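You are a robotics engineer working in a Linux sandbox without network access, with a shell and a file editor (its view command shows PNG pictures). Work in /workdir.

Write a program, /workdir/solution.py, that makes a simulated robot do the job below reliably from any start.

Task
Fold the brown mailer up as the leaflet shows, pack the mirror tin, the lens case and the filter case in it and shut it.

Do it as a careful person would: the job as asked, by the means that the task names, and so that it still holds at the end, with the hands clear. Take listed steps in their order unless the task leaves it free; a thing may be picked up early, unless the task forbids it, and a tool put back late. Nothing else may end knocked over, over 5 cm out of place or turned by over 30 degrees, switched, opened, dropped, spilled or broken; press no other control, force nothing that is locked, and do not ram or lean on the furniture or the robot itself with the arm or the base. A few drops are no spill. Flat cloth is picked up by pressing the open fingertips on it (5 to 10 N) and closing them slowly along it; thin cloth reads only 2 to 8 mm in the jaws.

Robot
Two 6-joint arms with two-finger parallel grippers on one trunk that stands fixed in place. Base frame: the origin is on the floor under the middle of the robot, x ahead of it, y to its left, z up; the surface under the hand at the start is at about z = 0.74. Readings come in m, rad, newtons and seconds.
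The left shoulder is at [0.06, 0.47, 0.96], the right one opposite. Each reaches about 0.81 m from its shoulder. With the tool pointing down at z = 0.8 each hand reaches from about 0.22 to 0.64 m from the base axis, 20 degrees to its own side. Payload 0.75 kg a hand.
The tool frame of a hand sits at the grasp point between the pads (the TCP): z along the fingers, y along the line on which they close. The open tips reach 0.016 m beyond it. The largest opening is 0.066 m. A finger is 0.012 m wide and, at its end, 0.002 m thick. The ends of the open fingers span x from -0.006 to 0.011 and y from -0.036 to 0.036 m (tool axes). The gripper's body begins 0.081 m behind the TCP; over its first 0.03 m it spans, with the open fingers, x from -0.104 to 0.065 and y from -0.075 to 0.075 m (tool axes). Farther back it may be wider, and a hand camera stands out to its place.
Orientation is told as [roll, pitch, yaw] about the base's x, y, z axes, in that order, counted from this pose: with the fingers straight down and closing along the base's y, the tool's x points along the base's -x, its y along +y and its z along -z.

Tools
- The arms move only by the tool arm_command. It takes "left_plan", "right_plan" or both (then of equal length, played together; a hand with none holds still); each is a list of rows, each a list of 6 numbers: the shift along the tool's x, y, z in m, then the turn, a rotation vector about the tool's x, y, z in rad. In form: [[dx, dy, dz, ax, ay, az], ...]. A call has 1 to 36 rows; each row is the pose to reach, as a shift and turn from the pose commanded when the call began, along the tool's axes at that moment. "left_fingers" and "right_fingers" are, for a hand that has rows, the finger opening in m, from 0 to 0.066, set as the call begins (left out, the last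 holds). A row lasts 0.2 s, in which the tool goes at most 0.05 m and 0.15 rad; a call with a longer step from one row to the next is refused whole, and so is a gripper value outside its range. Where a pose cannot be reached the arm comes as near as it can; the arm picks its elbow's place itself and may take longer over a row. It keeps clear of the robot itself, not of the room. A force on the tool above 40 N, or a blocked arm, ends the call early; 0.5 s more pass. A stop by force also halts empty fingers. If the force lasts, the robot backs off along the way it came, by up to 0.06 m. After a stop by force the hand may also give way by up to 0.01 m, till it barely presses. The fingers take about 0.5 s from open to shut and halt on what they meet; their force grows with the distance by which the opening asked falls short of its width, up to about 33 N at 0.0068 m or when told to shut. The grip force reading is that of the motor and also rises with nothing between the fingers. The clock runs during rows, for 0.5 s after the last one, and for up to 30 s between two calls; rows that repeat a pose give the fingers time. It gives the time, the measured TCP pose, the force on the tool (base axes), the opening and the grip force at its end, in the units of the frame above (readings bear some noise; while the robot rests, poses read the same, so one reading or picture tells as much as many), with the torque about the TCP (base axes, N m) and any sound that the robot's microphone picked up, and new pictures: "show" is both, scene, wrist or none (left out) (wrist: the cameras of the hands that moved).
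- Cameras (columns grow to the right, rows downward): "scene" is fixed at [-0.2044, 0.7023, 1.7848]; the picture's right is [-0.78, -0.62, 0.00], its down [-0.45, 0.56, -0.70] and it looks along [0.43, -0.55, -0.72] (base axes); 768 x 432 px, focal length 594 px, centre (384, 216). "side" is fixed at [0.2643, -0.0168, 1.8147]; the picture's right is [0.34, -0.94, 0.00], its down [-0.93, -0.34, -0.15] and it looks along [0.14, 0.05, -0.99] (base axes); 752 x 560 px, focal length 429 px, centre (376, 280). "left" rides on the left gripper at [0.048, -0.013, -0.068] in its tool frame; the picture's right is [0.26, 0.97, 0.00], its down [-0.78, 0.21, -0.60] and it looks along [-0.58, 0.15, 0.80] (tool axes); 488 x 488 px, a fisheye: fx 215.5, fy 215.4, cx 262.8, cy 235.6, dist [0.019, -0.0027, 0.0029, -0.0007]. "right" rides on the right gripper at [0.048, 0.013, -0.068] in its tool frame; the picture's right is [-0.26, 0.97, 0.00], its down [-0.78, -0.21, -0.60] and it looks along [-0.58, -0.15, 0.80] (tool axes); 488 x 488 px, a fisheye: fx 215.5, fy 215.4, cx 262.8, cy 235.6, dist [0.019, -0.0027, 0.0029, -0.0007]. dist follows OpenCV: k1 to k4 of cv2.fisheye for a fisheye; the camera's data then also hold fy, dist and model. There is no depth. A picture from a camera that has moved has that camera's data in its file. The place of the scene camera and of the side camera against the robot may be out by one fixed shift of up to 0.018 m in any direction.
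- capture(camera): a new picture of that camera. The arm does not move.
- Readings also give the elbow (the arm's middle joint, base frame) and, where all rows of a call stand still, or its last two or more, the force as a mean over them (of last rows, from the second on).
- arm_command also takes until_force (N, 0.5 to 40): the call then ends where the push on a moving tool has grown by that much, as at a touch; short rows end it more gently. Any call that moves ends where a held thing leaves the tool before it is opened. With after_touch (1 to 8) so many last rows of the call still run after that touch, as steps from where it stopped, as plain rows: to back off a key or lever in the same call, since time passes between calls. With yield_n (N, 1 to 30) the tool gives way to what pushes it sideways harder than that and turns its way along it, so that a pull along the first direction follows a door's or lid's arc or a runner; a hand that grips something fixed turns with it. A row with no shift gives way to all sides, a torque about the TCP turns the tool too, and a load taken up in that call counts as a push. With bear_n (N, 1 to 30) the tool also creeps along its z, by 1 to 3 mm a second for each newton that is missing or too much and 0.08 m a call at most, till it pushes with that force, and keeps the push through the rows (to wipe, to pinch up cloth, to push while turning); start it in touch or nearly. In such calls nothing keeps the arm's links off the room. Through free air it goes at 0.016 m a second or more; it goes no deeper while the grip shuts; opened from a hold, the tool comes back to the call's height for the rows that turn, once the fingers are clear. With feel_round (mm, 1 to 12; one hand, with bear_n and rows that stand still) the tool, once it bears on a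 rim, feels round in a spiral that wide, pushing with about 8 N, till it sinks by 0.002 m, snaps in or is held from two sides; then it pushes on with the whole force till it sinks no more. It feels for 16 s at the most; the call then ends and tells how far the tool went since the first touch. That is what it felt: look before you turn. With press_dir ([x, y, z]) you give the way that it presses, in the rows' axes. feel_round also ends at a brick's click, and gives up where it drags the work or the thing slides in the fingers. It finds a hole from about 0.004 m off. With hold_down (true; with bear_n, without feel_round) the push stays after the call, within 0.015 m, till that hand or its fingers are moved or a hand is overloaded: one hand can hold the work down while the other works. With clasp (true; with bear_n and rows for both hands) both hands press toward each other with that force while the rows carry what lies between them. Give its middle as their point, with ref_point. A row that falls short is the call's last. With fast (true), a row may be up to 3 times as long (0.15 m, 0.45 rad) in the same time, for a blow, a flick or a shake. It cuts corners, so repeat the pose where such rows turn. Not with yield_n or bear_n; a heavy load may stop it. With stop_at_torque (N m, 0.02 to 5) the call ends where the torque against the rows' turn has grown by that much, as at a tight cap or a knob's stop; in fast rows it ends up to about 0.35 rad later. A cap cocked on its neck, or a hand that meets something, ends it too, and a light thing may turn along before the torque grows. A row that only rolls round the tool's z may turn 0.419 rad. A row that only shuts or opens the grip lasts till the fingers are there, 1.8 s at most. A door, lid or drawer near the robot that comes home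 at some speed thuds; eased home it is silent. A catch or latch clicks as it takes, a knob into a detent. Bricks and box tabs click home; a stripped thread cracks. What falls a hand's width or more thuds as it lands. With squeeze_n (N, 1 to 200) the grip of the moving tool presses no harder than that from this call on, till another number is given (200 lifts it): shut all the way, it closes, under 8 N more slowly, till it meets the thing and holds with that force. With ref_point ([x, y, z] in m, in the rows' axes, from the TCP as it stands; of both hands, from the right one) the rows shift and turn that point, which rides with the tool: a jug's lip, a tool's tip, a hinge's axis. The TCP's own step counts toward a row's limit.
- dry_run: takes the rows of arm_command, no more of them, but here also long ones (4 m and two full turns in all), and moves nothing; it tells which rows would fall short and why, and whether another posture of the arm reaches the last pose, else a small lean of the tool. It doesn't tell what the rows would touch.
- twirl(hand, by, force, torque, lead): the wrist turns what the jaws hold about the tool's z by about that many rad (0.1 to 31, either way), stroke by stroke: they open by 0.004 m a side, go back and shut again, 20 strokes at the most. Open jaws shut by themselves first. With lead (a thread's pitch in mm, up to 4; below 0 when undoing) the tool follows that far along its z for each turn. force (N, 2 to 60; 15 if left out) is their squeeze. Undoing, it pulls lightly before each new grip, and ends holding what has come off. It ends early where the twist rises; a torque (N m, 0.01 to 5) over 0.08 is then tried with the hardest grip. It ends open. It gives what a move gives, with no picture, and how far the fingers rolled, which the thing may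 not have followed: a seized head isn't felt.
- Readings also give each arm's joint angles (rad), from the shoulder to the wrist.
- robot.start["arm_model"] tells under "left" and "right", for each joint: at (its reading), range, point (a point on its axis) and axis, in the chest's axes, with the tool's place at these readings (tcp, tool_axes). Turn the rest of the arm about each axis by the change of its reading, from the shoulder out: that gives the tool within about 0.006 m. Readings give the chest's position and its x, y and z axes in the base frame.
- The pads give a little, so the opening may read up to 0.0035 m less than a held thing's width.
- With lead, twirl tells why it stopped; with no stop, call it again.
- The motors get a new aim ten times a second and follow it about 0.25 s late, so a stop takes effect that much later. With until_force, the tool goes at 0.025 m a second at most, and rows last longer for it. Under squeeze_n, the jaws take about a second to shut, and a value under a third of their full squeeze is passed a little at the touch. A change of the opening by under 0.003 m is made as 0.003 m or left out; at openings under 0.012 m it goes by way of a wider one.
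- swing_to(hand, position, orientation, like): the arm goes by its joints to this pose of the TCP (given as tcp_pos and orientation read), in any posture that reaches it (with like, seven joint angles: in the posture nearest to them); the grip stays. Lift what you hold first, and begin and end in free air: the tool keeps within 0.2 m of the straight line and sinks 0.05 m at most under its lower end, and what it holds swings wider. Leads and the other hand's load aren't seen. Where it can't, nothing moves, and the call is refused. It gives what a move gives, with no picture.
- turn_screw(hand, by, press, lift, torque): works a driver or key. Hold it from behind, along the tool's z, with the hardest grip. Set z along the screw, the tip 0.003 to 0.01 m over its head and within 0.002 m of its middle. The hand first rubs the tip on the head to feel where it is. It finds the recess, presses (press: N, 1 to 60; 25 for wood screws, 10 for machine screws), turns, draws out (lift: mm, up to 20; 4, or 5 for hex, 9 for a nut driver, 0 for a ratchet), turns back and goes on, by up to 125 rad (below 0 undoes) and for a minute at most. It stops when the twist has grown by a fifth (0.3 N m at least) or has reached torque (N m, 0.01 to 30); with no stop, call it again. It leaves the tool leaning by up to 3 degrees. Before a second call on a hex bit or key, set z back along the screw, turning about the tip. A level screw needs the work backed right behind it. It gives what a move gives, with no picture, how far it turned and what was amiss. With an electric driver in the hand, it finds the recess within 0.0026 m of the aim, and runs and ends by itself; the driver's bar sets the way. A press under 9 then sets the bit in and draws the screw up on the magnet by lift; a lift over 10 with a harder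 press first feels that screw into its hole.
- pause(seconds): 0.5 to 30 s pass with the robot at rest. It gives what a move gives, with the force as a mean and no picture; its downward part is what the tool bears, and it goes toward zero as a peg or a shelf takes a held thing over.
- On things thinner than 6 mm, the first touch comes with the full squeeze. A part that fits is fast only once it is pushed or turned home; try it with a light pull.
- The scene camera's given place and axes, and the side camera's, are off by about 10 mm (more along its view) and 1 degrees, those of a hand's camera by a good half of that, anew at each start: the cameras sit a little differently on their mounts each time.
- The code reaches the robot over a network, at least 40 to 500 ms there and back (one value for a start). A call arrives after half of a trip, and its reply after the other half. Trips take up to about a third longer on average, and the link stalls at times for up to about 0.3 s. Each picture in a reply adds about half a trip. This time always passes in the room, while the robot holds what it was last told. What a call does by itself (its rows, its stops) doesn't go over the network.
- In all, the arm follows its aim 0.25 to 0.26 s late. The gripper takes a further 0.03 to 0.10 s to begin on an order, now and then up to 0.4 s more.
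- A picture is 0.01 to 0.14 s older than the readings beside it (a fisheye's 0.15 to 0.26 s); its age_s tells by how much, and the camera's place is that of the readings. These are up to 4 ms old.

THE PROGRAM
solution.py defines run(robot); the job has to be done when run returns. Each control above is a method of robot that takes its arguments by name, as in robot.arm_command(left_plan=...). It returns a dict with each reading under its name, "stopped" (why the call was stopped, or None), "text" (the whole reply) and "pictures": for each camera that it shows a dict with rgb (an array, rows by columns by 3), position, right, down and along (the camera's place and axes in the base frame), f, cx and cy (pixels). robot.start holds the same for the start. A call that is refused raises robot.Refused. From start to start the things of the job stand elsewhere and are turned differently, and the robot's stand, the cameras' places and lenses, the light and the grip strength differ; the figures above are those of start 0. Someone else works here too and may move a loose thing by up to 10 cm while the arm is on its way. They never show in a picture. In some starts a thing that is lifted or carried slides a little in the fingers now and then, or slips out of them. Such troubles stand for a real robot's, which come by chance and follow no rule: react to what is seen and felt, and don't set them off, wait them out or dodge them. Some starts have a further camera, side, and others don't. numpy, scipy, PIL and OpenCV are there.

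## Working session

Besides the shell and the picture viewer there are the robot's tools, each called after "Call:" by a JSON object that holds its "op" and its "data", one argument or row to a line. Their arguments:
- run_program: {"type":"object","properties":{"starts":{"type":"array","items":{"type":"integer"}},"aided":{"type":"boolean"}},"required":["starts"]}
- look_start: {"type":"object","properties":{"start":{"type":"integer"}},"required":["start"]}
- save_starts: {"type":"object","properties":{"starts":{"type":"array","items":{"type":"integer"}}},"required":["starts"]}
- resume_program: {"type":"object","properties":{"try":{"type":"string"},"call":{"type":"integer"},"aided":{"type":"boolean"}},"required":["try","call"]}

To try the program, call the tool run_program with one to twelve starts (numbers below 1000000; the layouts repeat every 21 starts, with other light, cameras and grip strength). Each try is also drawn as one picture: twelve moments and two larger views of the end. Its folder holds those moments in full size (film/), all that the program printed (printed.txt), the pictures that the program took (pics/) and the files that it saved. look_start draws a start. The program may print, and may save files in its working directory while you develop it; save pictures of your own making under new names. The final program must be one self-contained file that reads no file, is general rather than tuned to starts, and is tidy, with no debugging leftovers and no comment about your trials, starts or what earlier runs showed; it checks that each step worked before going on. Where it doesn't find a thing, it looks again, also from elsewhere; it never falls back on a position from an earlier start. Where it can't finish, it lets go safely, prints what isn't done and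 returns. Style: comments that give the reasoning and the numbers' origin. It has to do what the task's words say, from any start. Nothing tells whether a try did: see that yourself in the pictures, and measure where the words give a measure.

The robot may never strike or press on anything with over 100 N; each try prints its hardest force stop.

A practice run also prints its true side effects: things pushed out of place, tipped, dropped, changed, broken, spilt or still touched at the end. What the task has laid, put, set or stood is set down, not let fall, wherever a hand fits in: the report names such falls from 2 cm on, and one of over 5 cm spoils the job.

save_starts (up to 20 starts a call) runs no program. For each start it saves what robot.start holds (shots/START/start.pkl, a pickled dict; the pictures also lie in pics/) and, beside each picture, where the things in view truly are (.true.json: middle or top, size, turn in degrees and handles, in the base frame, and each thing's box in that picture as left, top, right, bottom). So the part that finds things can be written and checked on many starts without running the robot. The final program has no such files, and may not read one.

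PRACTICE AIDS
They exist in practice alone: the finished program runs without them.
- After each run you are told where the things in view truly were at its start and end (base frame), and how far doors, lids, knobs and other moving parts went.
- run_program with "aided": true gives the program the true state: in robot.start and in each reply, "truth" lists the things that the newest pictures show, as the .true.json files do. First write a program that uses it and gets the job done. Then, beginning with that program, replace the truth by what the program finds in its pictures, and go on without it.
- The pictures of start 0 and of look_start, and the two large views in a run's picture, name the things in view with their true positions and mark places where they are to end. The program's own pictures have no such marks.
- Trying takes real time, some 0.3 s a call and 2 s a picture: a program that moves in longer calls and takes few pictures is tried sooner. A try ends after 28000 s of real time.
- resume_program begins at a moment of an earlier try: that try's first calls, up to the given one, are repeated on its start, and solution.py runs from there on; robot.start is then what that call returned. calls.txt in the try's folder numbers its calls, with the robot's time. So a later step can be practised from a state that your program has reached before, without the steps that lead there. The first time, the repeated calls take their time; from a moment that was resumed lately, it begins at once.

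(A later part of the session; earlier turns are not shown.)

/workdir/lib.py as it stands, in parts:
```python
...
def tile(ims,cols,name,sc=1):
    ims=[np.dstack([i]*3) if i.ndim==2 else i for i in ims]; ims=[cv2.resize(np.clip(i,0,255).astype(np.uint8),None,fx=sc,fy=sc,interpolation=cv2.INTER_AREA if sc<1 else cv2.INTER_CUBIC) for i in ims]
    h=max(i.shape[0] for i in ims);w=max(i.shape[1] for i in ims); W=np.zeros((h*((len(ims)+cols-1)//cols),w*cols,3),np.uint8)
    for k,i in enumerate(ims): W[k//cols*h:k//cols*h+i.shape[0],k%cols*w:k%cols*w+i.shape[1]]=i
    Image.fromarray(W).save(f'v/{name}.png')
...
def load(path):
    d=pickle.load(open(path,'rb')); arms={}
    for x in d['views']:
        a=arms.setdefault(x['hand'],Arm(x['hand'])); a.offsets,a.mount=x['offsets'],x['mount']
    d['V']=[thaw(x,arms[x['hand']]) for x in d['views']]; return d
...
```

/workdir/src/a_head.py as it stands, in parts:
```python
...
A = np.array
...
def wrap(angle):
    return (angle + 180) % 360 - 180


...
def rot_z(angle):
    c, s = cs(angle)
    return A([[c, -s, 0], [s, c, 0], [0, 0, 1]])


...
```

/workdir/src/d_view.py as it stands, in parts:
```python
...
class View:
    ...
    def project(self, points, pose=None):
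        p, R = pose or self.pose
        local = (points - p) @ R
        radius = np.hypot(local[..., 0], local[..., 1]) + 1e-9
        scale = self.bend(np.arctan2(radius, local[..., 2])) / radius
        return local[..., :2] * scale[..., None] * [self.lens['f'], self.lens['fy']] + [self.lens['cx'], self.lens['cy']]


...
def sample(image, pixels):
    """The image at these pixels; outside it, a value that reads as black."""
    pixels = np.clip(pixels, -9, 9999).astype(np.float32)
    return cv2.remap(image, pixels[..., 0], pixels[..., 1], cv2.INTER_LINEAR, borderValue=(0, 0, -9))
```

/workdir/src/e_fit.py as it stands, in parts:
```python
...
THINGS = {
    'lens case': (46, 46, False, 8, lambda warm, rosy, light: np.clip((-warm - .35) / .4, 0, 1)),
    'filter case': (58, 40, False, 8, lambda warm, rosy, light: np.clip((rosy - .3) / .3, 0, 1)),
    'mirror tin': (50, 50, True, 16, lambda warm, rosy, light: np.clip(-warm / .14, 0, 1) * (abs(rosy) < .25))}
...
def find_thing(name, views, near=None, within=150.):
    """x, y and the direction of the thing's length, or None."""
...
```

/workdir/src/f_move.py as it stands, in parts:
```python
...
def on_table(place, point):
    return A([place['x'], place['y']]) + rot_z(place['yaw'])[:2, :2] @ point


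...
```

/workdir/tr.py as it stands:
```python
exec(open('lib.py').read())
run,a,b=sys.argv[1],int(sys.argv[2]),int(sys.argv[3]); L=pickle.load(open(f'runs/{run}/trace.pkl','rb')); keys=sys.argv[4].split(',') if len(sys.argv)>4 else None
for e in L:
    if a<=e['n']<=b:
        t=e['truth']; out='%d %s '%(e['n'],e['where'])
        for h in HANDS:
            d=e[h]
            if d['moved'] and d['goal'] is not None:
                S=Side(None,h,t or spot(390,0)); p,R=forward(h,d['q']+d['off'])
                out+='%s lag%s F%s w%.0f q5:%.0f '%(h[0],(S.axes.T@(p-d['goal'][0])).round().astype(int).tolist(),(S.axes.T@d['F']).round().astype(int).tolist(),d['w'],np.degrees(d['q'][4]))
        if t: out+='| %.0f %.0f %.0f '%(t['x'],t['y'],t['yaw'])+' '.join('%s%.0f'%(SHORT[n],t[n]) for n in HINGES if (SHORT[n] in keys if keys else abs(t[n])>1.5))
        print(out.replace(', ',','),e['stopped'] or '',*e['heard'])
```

View /workdir/v/a.png

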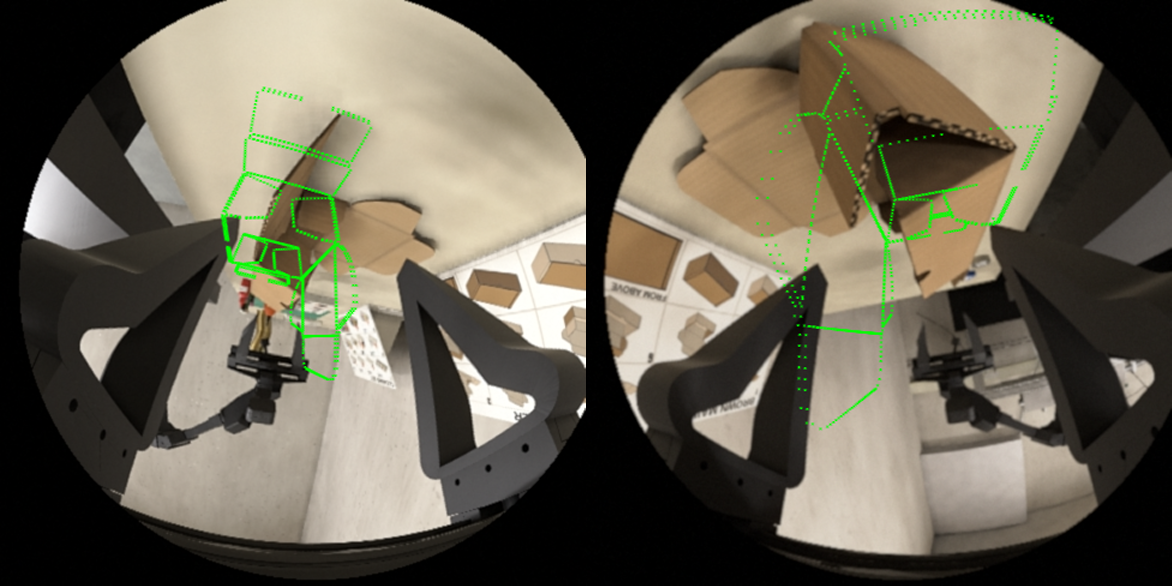

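```bash
cd /workdir && python3 tr.py 056_start11 314 358 x | cut -c1-110 | head -48; python3 tr.py 054_start0 150 171 rfe,rbe | grep -E "rfe172|rbe172"; python3 tr.py 056_start11 360 415 rw,lw,t,l | grep -E "w172|shut|press|leave"
```

```text
314 pick:1335 l lag[1,0,0] F[0,-4,0] w66 q5:72 | 389 -11 -86  
315 pick:1338 l lag[0,0,1] F[0,1,2] w66 q5:65 | 389 -11 -86  
316 pick:1339 l lag[-1,-1,0] F[0,-3,2] w66 q5:57 | 389 -11 -86  
317 pick:1340 l lag[-1,-1,-1] F[0,-3,8] w48 q5:57 | 389 -11 -86  
318 pick:1341 l lag[1,-1,0] F[-1,-1,-3] w48 q5:64 | 389 -11 -86  
319 carry_in:1376 l lag[1,-2,-1] F[6,-3,0] w48 q5:62 | 389 -11 -86  
320 carry_in:1379 l lag[0,0,1] F[5,-3,3] w48 q5:53 | 389 -11 -86  
321 carry_in:1380 l lag[-1,0,-1] F[0,-1,2] w56 q5:53 | 389 -11 -86  
322 carry_in:1381 l lag[1,0,-1] F[1,-2,-2] w56 q5:56 | 389 -11 -86  
323 pack_at_end:1368 l lag[1,-1,-1] F[8,-3,1] w0 q5:63 | 389 -11 -86  
324 pack_at_end:1369 l lag[0,-1,-2] F[7,-2,1] w0 q5:59 | 389 -11 -86  
325 pack_at_end:1370 l lag[-1,1,0] F[1,1,-3] w0 q5:69 | 389 -11 -86  
326 look_inside:1386 l lag[0,0,0] F[7,-5,-1] w66 q5:88 | 389 -11 -86  
327 look_inside:1387 l lag[-2,1,1] F[-3,3,-1] w66 q5:56 | 389 -11 -86  
328 look:1280 l lag[1,-1,-2] F[-1,1,1] w66 q5:46 r lag[-1,0,0] F[-2,5,-2] w66 q5:47 | 389 -11 -86  
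330 pick:1335 l lag[1,0,1] F[1,-5,0] w66 q5:79 | 389 -11 -86  
331 pick:1338 l lag[0,-2,0] F[-1,2,2] w66 q5:74 | 389 -11 -86  
332 pick:1339 l lag[0,-2,-1] F[1,-4,2] w66 q5:67 | 389 -11 -86  
333 pick:1340 l lag[0,1,-1] F[1,0,-2] w45 q5:67 | 389 -11 -86  
334 pick:1341 l lag[0,0,0] F[1,0,-4] w45 q5:73 | 389 -11 -86  
335 carry_in:1376 l lag[0,-1,-2] F[8,-3,-1] w45 q5:72 | 389 -11 -86  
336 carry_in:1379 l lag[-3,1,3] F[-2,1,0] w45 q5:63 | 389 -11 -86  
337 carry_in:1380 l lag[2,0,-4] F[-2,1,1] w52 q5:63 | 389 -11 -86  
338 carry_in:1381 l lag[0,-1,0] F[1,-1,-3] w52 q5:66 | 389 -11 -86  
339 pack_at_end:1368 l lag[0,1,1] F[-8,4,-2] w0 q5:58 | 389 -11 -86  
340 pack_at_end:1369 l lag[0,1,0] F[-9,3,-3] w0 q5:56 | 389 -11 -86  
341 pack_at_end:1370 l lag[1,0,-1] F[1,0,-3] w0 q5:68 | 389 -11 -86  
342 look_inside:1386 l lag[0,1,-1] F[9,-6,-1] w66 q5:88 | 389 -11 -86  
343 look_inside:1387 l lag[-1,0,2] F[-4,3,0] w66 q5:56 | 389 -11 -86  
344 look:1280 l lag[1,1,0] F[0,1,1] w66 q5:46 r lag[0,1,1] F[0,-4,0] w66 q5:47 | 389 -11 -86  
346 pick:1335 r lag[2,-2,-1] F[-1,-1,1] w66 q5:56 | 389 -11 -86  
347 pick:1338 r lag[-1,0,-1] F[1,2,2] w66 q5:49 | 389 -11 -86  
348 pick:1339 r lag[1,-1,-1] F[-1,1,2] w66 q5:40 | 389 -11 -86  
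349 pick:1340 r lag[0,0,-1] F[0,1,0] w39 q5:40 | 389 -11 -86  
350 pick:1341 r lag[1,0,-1] F[1,0,-3] w39 q5:48 | 389 -11 -86  
351 carry_in:1376 r lag[3,-2,-1] F[6,-4,0] w39 q5:75 | 389 -11 -86  
352 carry_in:1379 r lag[-3,1,11] F[5,-4,13] w39 q5:66 | 389 -11 -86  
353 carry_in:1380 r lag[-1,-2,-4] F[3,-3,1] w46 q5:66 | 389 -11 -86  
354 carry_in:1381 r lag[1,0,-2] F[0,0,-2] w46 q5:69 | 389 -11 -86  
355 pack:1398 r lag[1,-1,0] F[1,-1,-2] w46 q5:81 | 389 -11 -86  
356 look_inside:1386 r lag[1,0,0] F[-1,-1,-3] w66 q5:85 | 389 -11 -86  
357 look_inside:1387 r lag[-2,1,2] F[-3,4,-1] w66 q5:59 | 389 -11 -86  
358 look:1280 l lag[0,-1,2] F[1,0,-2] w66 q5:46 r lag[-1,0,0] F[-2,5,-1] w66 q5:47 | 389 -11 -86  
158 swing_flap:967 r lag[0,2,1] F[-5,5,-1] w7 q5:35 | 399 13 -86 rfe172 rbe-1 
166 swing_flap:967 r lag[3,4,0] F[-2,7,-6] w8 q5:52 | 396 10 -88 rfe96 rbe172 
370 swing_flap:967 r lag[-1,1,1] F[2,-2,4] w5 q5:65 | 385 -4 -85 l-3 t-1 lw-0 rw172 
387 swing_flap:967 l lag[-1,0,0] F[1,-3,1] w6 q5:60 | 386 -11 -85 l-3 t-1 lw172 rw96 
394 press_side:1147 r lag[0,0,1] F[0,1,2] w0 q5:64 | 388 -8 -86 l-2 t-1 lw96 rw96 
395 press_side:1148 r lag[-2,1,1] F[0,-2,20] w0 q5:61 | 388 -8 -86 l-2 t-1 lw96 rw96 
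403 leave_side:1152 r lag[-4,0,-1] F[-2,4,-4] w0 q5:66 | 389 -12 -87 l1 t50 lw96 rw96 
406 press_side:1147 r lag[-1,1,1] F[-1,0,2] w0 q5:64 | 389 -12 -87 l1 t50 lw96 rw96 
407 press_side:1148 r lag[-3,-2,-1] F[-2,0,16] w0 q5:60 | 389 -12 -87 l1 t50 lw96 rw96 
408 shut_lid:1186 l lag[2,0,-2] F[4,-5,-1] w46 q5:86 | 389 -13 -87 l1 t50 lw96 rw96 
409 shut_lid:1190 l lag[0,8,11] F[3,-2,12] w48 q5:28 | 390 -14 -87 l48 t123 lw96 rw97 
410 shut_lid:1191 l lag[3,14,4] F[0,8,11] w63 q5:30 | 385 -13 -85 l52 t122 lw96 rw97 
411 leave_side:1152 r lag[0,-1,-2] F[-1,3,-3] w0 q5:67 | 377 -16 -83 l61 t105 lw96 rw96 
412 shut_lid:1193 l lag[2,0,-2] F[1,0,12] w60 q5:43 | 372 -15 -83 l91 t88 lw96 rw96 
413 shut_lid:1194 l lag[1,1,0] F[-5,4,-2] w60 q5:48 | 372 -15 -83 l91 t88 lw96 rw96 
```

```bash
cd /workdir && cat > w5.py <<'EOF'
exec(open('lib.py').read())
ims=[]
for f in sorted(glob.glob('runs/056_start11/inside_*.pkl')):
    d=load(f); v=d['V'][0]; ims.append(v.lens['rgb']); m=load('runs/056_start11/look_313.pkl')['fit']
    for n in THINGS:
        r=find_thing(n,[v],A([m['x'],m['y']]),90); print(n,None if r is None else ((rot_z(-m['yaw'])[:2,:2]@(r[:2]-[m['x'],m['y']])).round(),wrap(r[2]-m['yaw']).round()),'%.2f'%find_thing.score)
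tile(ims,3,'a',1)
EOF
python3 w5.py
```

```text
lens case None -0.00
filter case None -0.00
mirror tin None 0.20
lens case None 0.01
filter case None -0.00
mirror tin None 0.21
lens case None -0.00
filter case None -0.00
mirror tin None -0.00
```

View /workdir/v/a.png

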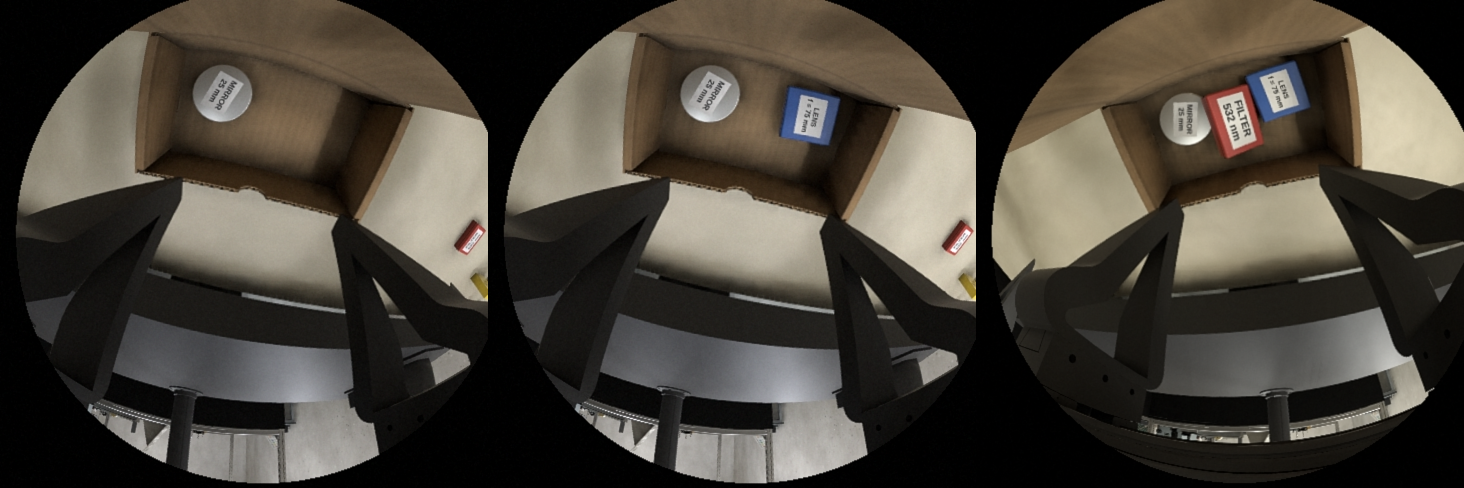

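```bash
cd /workdir && cat > w5.py <<'EOF'
exec(open('lib.py').read())
m=load('runs/056_start11/look_313.pkl')['fit']
for f in sorted(glob.glob('runs/056_start11/inside_*.pkl'))[1:]:
    d=load(f); v=d['V'][0]
    for n,pts in dict(tin=[(-43,34),(-62,13),(-43,-6),(-43,13)],lens=[(42,36),(61,17),(42,-2)],filt=[(-20,0),(0,26),(0,-26)],card=[(0,40),(70,-20),(-70,-20),(-30,-30),(78,30)]).items():
        P=A([[*on_table(m,p),759+8*(n=='filt')] for p in pts]); print(n,sample(v.maps,v.project(P)[None])[0].tolist().__repr__()[:0],*sample(v.maps,v.project(P)[None])[0])
EOF
python3 w5.py
```

```text
tin  [-0.02  0.01 -0.6 ] [-0.08 -0.02 -0.49] [-0.16 -0.06  0.16] [-0.13 -0.03 -0.01]
lens  [-0.66 -0.22 -0.67] [-0.64 -0.2  -0.65] [-0.79 -0.28 -0.57]
filt  [ 0.24  0.11 -0.67] [ 0.28  0.12 -0.71] [ 0.26  0.13 -0.82]
card  [ 0.25  0.12 -0.77] [ 0.39  0.17 -1.94] [ 0.26  0.13 -1.15] [ 0.28  0.13 -0.92] [ 0.37  0.19 -2.2 ]
tin  [-0.04  0.01 -0.41] [-0.09 -0.02 -0.28] [-0.17 -0.05  0.37] [-0.14 -0.03 -0.01]
lens  [-0.77 -0.27 -0.58] [-0.66 -0.21 -0.65] [-0.8  -0.28 -0.46]
filt  [ 0.62  0.63 -0.97] [ 0.66  0.69 -0.62] [ 0.62  0.66 -0.59]
card  [ 0.26  0.13 -0.88] [ 0.37  0.16 -1.79] [ 0.28  0.14 -1.09] [ 0.26  0.14 -0.94] [ 0.38  0.15 -2.07]
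```

```bash
cd /workdir && ls src && wc -l src/*.py && cat build.py && cat src/a_head.py src/b_arm.py
```

```text
a_head.py
b_arm.py
c_model.py
d_view.py
e_fit.py
f_move.py
g_fold.py
h_job.py
z_dev.py
z_e2.py
z_exp1.py
   69 src/a_head.py
  267 src/b_arm.py
  107 src/c_model.py
   57 src/d_view.py
  283 src/e_fit.py
   83 src/f_move.py
  383 src/g_fold.py
  208 src/h_job.py
   51 src/z_dev.py
    4 src/z_e2.py
   59 src/z_exp1.py
 1571 total
import sys,glob
# build.py -> final program;  build.py exp1 [run:call ...] -> with the development harness
parts=[open(f).read().rstrip('\n') for f in sorted(glob.glob('/workdir/src/[a-y]_*.py'))]
if len(sys.argv)>1:
    res={int(a.split(':')[0].split('start')[1]):'/workdir/runs/%s/state_%03d.pkl'%(a.split(':')[0],int(a.split(':')[1])) for a in sys.argv[2:]}
    parts+=[open('/workdir/src/z_dev.py').read(),'RESUME=%r'%res,open('/workdir/src/z_%s.py'%sys.argv[1]).read()]
open('/workdir/solution.py','w').write('\n\n\n'.join(parts).rstrip('\n')+'\n')
"""Folds a roll-end mailer from its flat blank, packs three things in it and shuts it.

The hands' cameras do all the seeing. The flat blank first serves as a calibration target for both arms; after that a
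hinged model of the mailer is fitted to a pair of pictures before and after each step, which tells where the mailer is
and whether the step took. Lengths are in mm, forces in N and angles in degrees; only joint angles and rotation
vectors are in rad.
"""
import re
from contextlib import contextmanager
from functools import partial
from itertools import product

import cv2
import numpy as np
from scipy.optimize import least_squares
from scipy.spatial.transform import Rotation

A = np.array
HANDS = ('left', 'right')
OTHER = {'left': 'right', 'right': 'left'}
UP = A([0., 0., 1.])
TABLE = 740.        # height of the surface under the hands, from the robot's description


class Trouble(Exception):
    """A step cannot go on as planned."""


# ---------------------------------------------------------------------------------------------------------- geometry

def cs(angle):
    return np.cos(np.radians(angle)), np.sin(np.radians(angle))


def wrap(angle):
    return (angle + 180) % 360 - 180


def heading(v):
    return np.degrees(np.arctan2(v[1], v[0]))


def rot_x(angle):
    c, s = cs(angle)
    return A([[1, 0, 0], [0, c, -s], [0, s, c]])


def rot_y(angle):
    c, s = cs(angle)
    return A([[c, 0, s], [0, 1, 0], [-s, 0, c]])


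def rot_z(angle):
    c, s = cs(angle)
    return A([[c, -s, 0], [s, c, 0], [0, 0, 1]])


def rot(vector):
    return cv2.Rodrigues(A(vector, float))[0]


def rot_vector(R):
    return Rotation.from_matrix(R).as_rotvec()


def unit(v):
    return v / np.linalg.norm(v, axis=-1, keepdims=True)


# -------------------------------------------------------------------------------------------------------------- arms

# Shoulders, links and joint ranges as the robot's arm model gives them. The two arms are mirror images.
SHOULDER = {'left': A([60., 470., 960.]), 'right': A([60., -470., 960.])}
MIRROR = {'left': -1., 'right': 1.}
UPPER_ARM, UPPER_ARM_BEND, FOREARM, WRIST_TO_TCP = 305.85, 11.218, 300., 200.
JOINT_LOW = A([-3.054, -1.815, .035, -3.054, -1.83, -3.054])
JOINT_HIGH = A([3.054, 1.2217, 3.1067, 3.054, 2.199, 3.054])
FLANGE = A([[0., 0, 1], [0, 1, 0], [-1, 0, 0]])
DOWN = np.diag([-1., 1., -1.])      # the tool's axes at roll = pitch = yaw = 0
OPEN = 66.
STIFFNESS = A([160., 250, 250, 100, 150, 100]) * 1000       # N mm of torque for each rad that a joint lags


def chain(hand, q):
    """The TCP's place, the tool's axes, and a point on and the direction of each joint's axis."""
    m, d, shoulder = MIRROR[hand], np.degrees(q), SHOULDER[hand]
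    waist = rot_z(m * d[0])
    elbow = shoulder + waist @ rot_y(d[1] + UPPER_ARM_BEND) @ [0, 0, UPPER_ARM]
    forearm = waist @ rot_y(d[1] + d[2] - 90)
    wrist = elbow + forearm[:, 0] * FOREARM
    rolled = forearm @ rot_x(m * d[3])
    flange = rolled @ rot_y(d[4]) @ rot_x(m * d[5])
    return (wrist + flange[:, 0] * WRIST_TO_TCP, flange @ FLANGE, A([shoulder, shoulder, elbow, wrist, wrist, wrist]),
            A([m * UP, waist[:, 1], waist[:, 1], m * forearm[:, 0], rolled[:, 1], m * flange[:, 0]]))


def forward(hand, q):
    return chain(hand, q)[:2]


def jacobian(hand, q, back=0.):
    """How each joint moves the point that lies so far behind the TCP."""
    p, R, points, axes = chain(hand, q)
    return np.cross(axes, p - back * R[:, 2] - points).T


def inverse(hand, p, R):
    """Joint angles with the elbow up and the wrist bent down, or None out of reach."""
    m, d = MIRROR[hand], p - R[:, 2] * WRIST_TO_TCP - SHOULDER[hand]
    span = np.linalg.norm(d)
    if span > UPPER_ARM + FOREARM:
        return None
    rise = np.arctan2(d[2], np.hypot(d[0], d[1]))
    at_shoulder = np.arccos((UPPER_ARM ** 2 + span ** 2 - FOREARM ** 2) / (2 * UPPER_ARM * span))
    at_wrist = np.arccos((FOREARM ** 2 + span ** 2 - UPPER_ARM ** 2) / (2 * FOREARM * span))
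    lean, pitch = np.pi / 2 - rise - at_shoulder - np.radians(UPPER_ARM_BEND), at_wrist - rise
    M = (rot_z(heading(d)) @ rot_y(np.degrees(pitch))).T @ R @ FLANGE.T
    return A([m * np.radians(heading(d)), lean, pitch - lean + np.pi / 2, m * np.arctan2(M[1, 0], -M[2, 0]),
              np.arccos(np.clip(M[0, 0], -1, 1)), m * np.arctan2(M[0, 1], M[0, 2])])


def feasible(hand, poses):
    """All within reach, with room to the joints' ends and away from the straight wrist and the straight elbow."""
    angles = [inverse(hand, *pose[:2]) for pose in poses]
    return all(q is not None and q[4] > .28 and q[2] > .35 and np.all((q > JOINT_LOW + .1) & (q < JOINT_HIGH - .1))
               for q in angles)


class Arm:
    """What is known about one arm."""

    def __init__(self, hand):
        self.hand = hand
        self.offsets = np.zeros(6)      # true joint angles less their readings
        self.mount = np.zeros(6)        # the camera's shift and turn from its told place on the hand
        self.droop = np.zeros(6)        # the part of each joint's lag that is learnt in free air
        self.command = None             # the pose last commanded, from which the next rows count
        self.goal = None                # the true pose last aimed at
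        self.push = np.zeros(3)         # the force last asked of the fingertips

    def slack(self, q):
        """Middle and half width of each joint's lag. Both grow with the joint's lever on the hand's weight."""
        lever = jacobian(self.hand, q, back=130)[2] / 1000
        middle = A([0, 0, .33, 0, 0, 0]) - A([0, 3., 0, 6.5, 5.3, 0]) * lever
        return self.droop + np.radians(middle), np.radians([.17, .3 + 1.8 * abs(lever[1]), .45, .25, .27, .25])


class Rig:
    """Moves the true fingertips along waypoints (place, axes[, push]).

    The joints are soft and have friction, so each commanded joint leads by its slack in the way that it is going,
    and by the give that makes the wanted push.
    """

    def __init__(self, robot):
        self.robot, self.last = robot, robot.start
        self.arms = {hand: Arm(hand) for hand in HANDS}
        self.clicks = 0

    def call(self, name, **arguments):
        try:
            self.last = getattr(self.robot, name)(**arguments)
        except self.robot.Refused as refusal:
            raise Trouble(f'the robot refused a move ({refusal})')
        self.clicks += bool(re.search(r'heard:.*click', self.last['text']))
        return self.last

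    def joints(self, hand):
        return np.delete(A(self.last[hand + '_joint angles']), 2)       # the third reading is no joint

    def pose(self, hand):
        return forward(hand, self.joints(hand) + self.arms[hand].offsets)

    def opening(self, hand):
        return self.last[hand + '_grip_width'] * 1000

    def take_over(self, hand):
        """After a call that ended early, the rows count from where the arm stands."""
        arm = self.arms[hand]
        arm.command, arm.goal, arm.push = forward(hand, self.joints(hand)), self.pose(hand), np.zeros(3)

    def swing(self, hand, pose):
        """Goes to a pose by the robot's own planner; from there on the commanded pose is known exactly."""
        arm = self.arms[hand]
        q = inverse(hand, *pose[:2]) - arm.offsets
        p, R = forward(hand, q)
        self.call('swing_to', hand=hand, position=(p / 1000).tolist(), like=np.insert(q, 2, 0).tolist(),
                  orientation=Rotation.from_matrix(R @ DOWN).as_euler('xyz').tolist())
        arm.command, arm.goal, arm.push = (p, R), pose[:2], np.zeros(3)

    def legs(self, hand, waypoints, step, turn, travel):
        """For each waypoint, the true joint angles as a function of 0..1, and the number of rows that it needs."""
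        def solve(p, R):
            q = inverse(hand, p, R)
            if q is None:
                raise Trouble(f'a pose is out of the {hand} reach')
            return q

        def leg(p0, R0, p1, R1):
            q0, q1, turning = solve(p0, R0), solve(p1, R1), rot_vector(R0.T @ R1)

            def wrist_by_joints(u):
                q = q0 + (q1 - q0) * u
                for _ in range(4):
                    q[:3] += np.linalg.solve(jacobian(hand, q)[:, :3], p0 + (p1 - p0) * u - forward(hand, q)[0])
                return q

            return wrist_by_joints if travel else lambda u: solve(p0 + (p1 - p0) * u, R0 @ rot(turning * u))

        poses = [self.arms[hand].goal] + [w[:2] for w in waypoints]
        out = []
        for a, b in zip(poses, poses[1:]):
            path = leg(*a, *b)
            shift, angle = np.sum(strides([forward(hand, path(u)) for u in np.linspace(0, 1, 5)]), 0)
            out.append((path, max(1, int(np.ceil(max(shift / step, np.degrees(angle) / turn) - 1e-6)))))
        return out

    def commands(self, hand, waypoints, legs, counts):
        """The joint angles to command, row by row, beginning with the present command."""
        arm, q = self.arms[hand], self.joints(hand)
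        rows = [inverse(hand, *arm.command)]
        middle, half = arm.slack(q)
        way = np.clip((rows[0] + middle - q) / half, -1, 1)
        for waypoint, (path, _), count in zip(waypoints, legs, counts):
            before, arm.push = arm.push, waypoint[2] if len(waypoint) > 2 else np.zeros(3)
            for u in np.arange(1, count + 1) / count:
                aim_q = path(u) - arm.offsets
                way = np.clip(way + (aim_q - q) / np.radians(.06), -1, 1)       # turns over within the readings' step
                q = aim_q
                middle, half = arm.slack(q)
                give = jacobian(hand, q).T @ (before + (arm.push - before) * u) / STIFFNESS
                rows.append(q - middle + half * way + give)
        arm.goal = waypoints[-1][:2]
        return rows, way

    def move(self, plans, fingers=None, step=20., turn=7., hold=0, travel=False, **options):
        """plans: a waypoint or a list of them for each hand. step and turn bound a row of 0.2 s; hold adds rows at rest.

        travel goes through free air at nearly the top speed, and turns the wrist by its joints, so that they neither
        pass their ends nor straighten.
        """
        plans = {hand: plan if isinstance(plan, list) else [plan] for hand, plan in plans.items()}
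        if travel:
            step, turn = 45., 8.
        legs = {hand: self.legs(hand, plan, step, turn, travel) for hand, plan in plans.items()}
        counts = np.max([[count for _, count in legs[hand]] for hand in plans], 0)
        angles, ways, rows = {}, {}, {hand: [] for hand in plans}
        for hand in plans:
            angles[hand], ways[hand] = self.commands(hand, plans[hand], legs[hand], counts)
        steps = np.max([strides([forward(hand, q) for q in angles[hand]]) for hand in plans], 0)
        for i, (shift, angle) in enumerate(steps):
            parts = max(1, int(np.ceil(max(shift / 47, angle / .142))))     # a row may have 50 mm and 0.15 rad
            for hand in plans:
                a, b = angles[hand][i:i + 2]
                rows[hand] += [forward(hand, a + (b - a) * (k + 1) / parts) for k in range(parts)]
        for hand, width in (fingers or {}).items():
            options[hand + '_fingers'] = float(width) / 1000
        self.play({hand: poses + poses[-1:] * hold for hand, poses in rows.items()}, options)
        if travel:
            for hand in plans:
                arm = self.arms[hand]
                error = self.joints(hand) + arm.offsets - inverse(hand, *arm.goal)
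                arm.droop += .35 * np.clip(error, -.01, .01) * (abs(ways[hand]) > .99)

    def play(self, rows, options):
        """Sends the poses in calls of 36 rows at most."""
        while any(rows.values()):
            total = len(next(iter(rows.values())))
            count = min(36, total)
            before = {hand: arm.command for hand, arm in self.arms.items()}
            arguments = {key: value for key, value in options.items() if key != 'show' or count == total}
            for hand, poses in rows.items():
                p0, R0 = before[hand]
                arguments[hand + '_plan'] = [np.r_[R0.T @ (p - p0) / 1000, rot_vector(R0.T @ R)].tolist()
                                             for p, R in poses[:count]]
                self.arms[hand].command = poses[count - 1]
            reply = self.call('arm_command', **arguments)
            stopped = reply['stopped']
            if stopped and 'held thing' in stopped:
                # Card that brushes past both pads counts as a lost load. Both hands then go on from where they are.
                row = re.search(r'row (\d+)', stopped)
                done = min(int(row.group(1)) if row else count, count) - 1
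                rows = {hand: rows[hand][done:] if hand in rows else [before[hand]] * (total - done) for hand in HANDS}
                for hand in HANDS:
                    p0, R0 = self.arms[hand].command = forward(hand, self.joints(hand))
                    p1, R1 = rows[hand][0]
                    rows[hand] = [(p0 + (p1 - p0) * u, R0 @ rot(rot_vector(R0.T @ R1) * u))
                                  for u in (1 / 3, 2 / 3)] + rows[hand]
            elif stopped or 'out of reach' in reply['text']:
                raise Trouble(f'a move ended early ({stopped or "a row fell short"})')
            else:
                rows = {hand: poses[count:] for hand, poses in rows.items()}


def strides(poses):
    """Shift and turn from each pose to the next."""
    return A([(np.linalg.norm(b[0] - a[0]), np.linalg.norm(rot_vector(a[1].T @ b[1])))
              for a, b in zip(poses, poses[1:])])


def aim(azimuth, elevation, roll=0.):
    """Tool axes with the wrist toward that azimuth and so high over the table. At roll 0 the fisheye is beneath."""
    (ca, sa), (ce, se) = cs(azimuth), cs(elevation)
    x, z = A([se * ca, se * sa, -ce]), -A([ce * ca, ce * sa, se])
    return np.column_stack([x, np.cross(z, x), z]) @ rot_z(roll)


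class Side:
    """One hand in a frame on the table: x toward that hand's own side, y toward the lid, z up from the table.

    The mailer is symmetric, so one set of waypoints serves both hands.
    """

    def __init__(self, rig, hand, place):
        self.rig, self.hand = rig, hand
        self.origin = A([place['x'], place['y'], TABLE])
        self.axes = rot_z(place['yaw']) @ np.diag([MIRROR[hand], 1, 1])

    def tip(self, p, R, off=0., push=(0., 0., 0.)):
        """The waypoint that puts a fingertip's middle at p; off is how far that tip lies along the tool's y."""
        tcp = A(p, float) - R @ [3.6, off, 16]
        return self.origin + self.axes @ tcp, self.axes @ R @ np.diag([1, MIRROR[self.hand], 1]), self.axes @ push

    def where(self, off=0.):
        p, R = self.rig.pose(self.hand)
        return self.axes.T @ (p + R @ [3.6, off * MIRROR[self.hand], 16] - self.origin)

    def go(self, plan, fingers=None, **options):
        self.rig.move({self.hand: plan}, None if fingers is None else {self.hand: fingers}, **options)


def backed(waypoint, back, up=0.):
    """The same pose drawn back along the fingers, and lifted."""
    return waypoint[0] - waypoint[1][:, 2] * back + UP * up, waypoint[1]
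```

```bash
cd /workdir && cat src/c_model.py src/d_view.py
```

```text
# -------------------------------------------------------------------------------------------------------- the mailer

# Sizes measured on pictures of the flat blank. Its frame: the middle of the base, x to the right, y toward the lid.
CARD = 3.
HALF_LENGTH, HALF_WIDTH = 93.4, 51.5        # of the base, to its creases
WALL, OUTER, TOP, INNER = 57.7, 57.9, 7.1, 54.6     # front and back wall; the three strips of a rolled side wall
LID, TUCK, WING = 99.9, 50.6, 48.4
EAR_CREASE, WING_CREASE = 90., 82.2


def both_halves(half):
    return half + [(-x, y) for x, y in reversed(half)]


def make_panels():
    """name: (parent, a point on its crease, the way across that crease, outline), parents first."""
    ear = [(90, 54.5), (135, 54.5), (136.8, 57), (136.8, 91.3), (111, 104.5), (90, 109.2)]
    panels = {
        'base': (None, (0, 0), (0, 0), both_halves([(93.4, -51.5), (93.4, 51.5)])),
        'front': ('base', (0, -51.5), (0, -1), both_halves([(90, -109.2), (90, -51.5)])),
        'back': ('base', (0, 51.5), (0, 1), both_halves([(90, 51.5), (90, 109.2)])),
        'lid': ('back', (0, 109.2), (0, 1), both_halves([(82.2, 109.2), (82.2, 209.1)])),
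        'tuck': ('lid', (0, 209.1), (0, 1),
                 both_halves([(77, 209.1), (77, 240), (74.4, 249.7), (67.5, 256.6), (58, 259.7)]))}
    for hand in HANDS:
        m = MIRROR[hand]
        for name, parent, crease, outline in (
                ('front ear', 'front', 90, [(x, -y) for x, y in reversed(ear)]),
                ('back ear', 'back', 90, ear),
                ('wing', 'lid', 82.2, [(82.2, 110.5), (95, 114), (110, 126), (123.3, 142.5), (130.2, 160),
                                       (130.6, 170), (130, 184.3), (82.2, 201.8)]),
                ('outer', 'base', 93.4, [(93.4, -52.4), (151.3, -52.4), (151.3, 52.4), (93.4, 52.4)]),
                ('top', hand + ' outer', 151.3, [(151.3, -48.4), (158.4, -48.4), (158.4, 48.4), (151.3, 48.4)]),
                ('inner', hand + ' top', 158.4, [(158.4, -48.4), (213, -45.2), (213, 45.2), (158.4, 48.4)])):
            panels[f'{hand} {name}'] = parent, (m * crease, 0), (m, 0), [(m * x, y) for x, y in outline][::int(m)]
    return panels


PANELS = make_panels()
HINGES, PLACE = list(PANELS)[1:], ('x', 'y', 'yaw')


def flat_mailer(x, y, yaw):
    """A mailer's state: its place on the table and the angle of each crease."""
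    return dict({name: 0. for name in HINGES}, x=x, y=y, yaw=yaw)


def placed(state):
    """For each panel the turn and the shift that take its points (z = 0 in mid card) to the base frame."""
    frames = {'base': (rot_z(state['yaw']), A([state['x'], state['y'], TABLE + CARD / 2]))}
    for name in HINGES:
        parent, crease, across, _ = PANELS[name]
        R, point = rot(A([across[1], -across[0], 0]) * np.radians(state[name])), A([*crease, 0.])
        R0, t0 = frames[parent]
        frames[name] = R0 @ R, R0 @ (point - R @ point) + t0
    return A([R for R, _ in frames.values()]), A([t for _, t in frames.values()])


def make_slabs(step=4.):
    """Each panel as the half spaces that bound it, and points along the rims of both its faces."""
    planes, rims = [], []
    for index, (_, _, _, outline) in enumerate(PANELS.values()):
        corners = A(outline, float)
        bounds = [(0, 0, 1, CARD / 2), (0, 0, -1, CARD / 2)]
        for a, b in zip(corners, np.roll(corners, -1, 0)):
            length, along = np.linalg.norm(b - a), unit(b - a)
            out = A([along[1], -along[0]])
            bounds.append((*out, 0, out @ a))
            count = max(1, int((length - 3) / step))
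            for x, y in a + np.outer(1.5 + (np.arange(count) + .5) / count * (length - 3), along):
                if (abs(x) < 12 and y < -100) or (abs(x) > 210 and abs(y) < 11):
                    continue        # the thumb notch and the locking tabs are left out
                rims += [(index, x, y, z, *along, 0, *out, 0) for z in (CARD / 2, -CARD / 2)]
        planes.append(bounds + bounds[:1] * (12 - len(bounds)))
    rims = A(rims)
    return A(planes), rims[:, 0].astype(int), rims[:, 1:4], rims[:, 4:7], rims[:, 7:10]


PLANES, RIM_PANEL, RIM_POINT, RIM_ALONG, RIM_OUT = make_slabs()


def cast(frames, eye, rays):
    """How far along each ray it first meets the card; infinite if it does not."""
    normals = np.einsum('pij,pkj->pki', frames[0], PLANES[..., :3])
    room = PLANES[..., 3] - np.einsum('pki,pi->pk', normals, eye - frames[1])
    rate = normals @ rays.T + 1e-12
    reach = room[..., None] / rate
    enter, leave = np.where(rate < 0, reach, 0).max(1), np.where(rate > 0, reach, np.inf).min(1)
    return np.where(enter < leave, enter, np.inf).min(0)


def make_loop(outline, count=24):
    """An outline with points between its corners, so that it can follow a lens's bend."""
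    corners, steps = A(outline + outline[:1], float), np.arange(count) * len(outline) / count
    return np.column_stack([np.interp(steps, np.arange(len(corners)), values) for values in corners.T] + [0 * steps])


LOOPS = A([make_loop(outline) for _, _, _, outline in PANELS.values()])


def footprint(state, to_pixel, shape):
    """The mailer's panels filled in a picture."""
    R, t = placed(state)
    mask = np.zeros(shape, np.uint8)
    for loop in np.round(to_pixel(LOOPS @ R.transpose(0, 2, 1) + t[:, None]) * 16).astype(np.int32):
        cv2.fillPoly(mask, [loop], 1, shift=4)
    return mask
# ------------------------------------------------------------------------------------------------------------ seeing

class View:
    """A picture of a hand's camera, with its colours counted from the table's so that the light's cast drops out.

    warm is log(red / blue), rosy is log(red / green), light is the log of the brightness.
    """

    def __init__(self, arm, reply):
        self.arm, self.lens = arm, reply['pictures'][arm.hand]
        self.q = np.delete(A(reply[arm.hand + '_joint angles']), 2)
        self.opening = reply[arm.hand + '_grip_width'] * 1000
        p, R = forward(arm.hand, self.q)
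        u, _, v = np.linalg.svd(np.column_stack([self.lens[key] for key in ('right', 'down', 'along')]))
        self.told_mount = R.T @ (A(self.lens['position']) * 1000 - p), R.T @ u @ v
        self.locate()
        self.rgb = cv2.GaussianBlur(self.lens['rgb'].astype(np.float32), (0, 0), .7)
        log = np.log(self.rgb + 8)
        maps = np.dstack([log[..., 0] - log[..., 2], log[..., 0] - log[..., 1], log.mean(2)])
        spots = sample(maps, self.project(grid((280, 560), (-450, 450), 10, TABLE))).reshape(-1, 3)
        spots = spots[spots[:, 2] > np.percentile(spots[:, 2], 95) - .7]
        bare = spots[abs(spots[:, 0] - np.percentile(spots[:, 0], 25)) < .1]     # card is warmer, and the lesser part
        self.maps = maps - np.median(bare, 0).astype(np.float32)

    def mount(self, change):
        return self.told_mount[0] + change[:3], rot(change[3:]) @ self.told_mount[1]

    def seat(self, offsets, change):
        (p, R), (t, M) = forward(self.arm.hand, self.q + offsets), self.mount(change)
        return p + R @ t, R @ M

    def locate(self):
        self.pose = self.seat(self.arm.offsets, self.arm.mount)

    def bend(self, angle):
        """The fisheye's radius, in focal lengths, for an angle off its axis. The polynomial holds to the corners only."""
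        return angle * np.polyval([*self.lens['dist'][::-1], 1], np.minimum(angle, 1.6) ** 2)

    def project(self, points, pose=None):
        p, R = pose or self.pose
        local = (points - p) @ R
        radius = np.hypot(local[..., 0], local[..., 1]) + 1e-9
        scale = self.bend(np.arctan2(radius, local[..., 2])) / radius
        return local[..., :2] * scale[..., None] * [self.lens['f'], self.lens['fy']] + [self.lens['cx'], self.lens['cy']]


def grid(x_range, y_range, step, z):
    x, y = np.meshgrid(np.arange(*x_range, step), np.arange(*y_range, step), indexing='ij')
    return np.dstack([x, y, np.full(x.shape, z)]).astype(float)


def sample(image, pixels):
    """The image at these pixels; outside it, a value that reads as black."""
    pixels = np.clip(pixels, -9, 9999).astype(np.float32)
    return cv2.remap(image, pixels[..., 0], pixels[..., 1], cv2.INTER_LINEAR, borderValue=(0, 0, -9))
```

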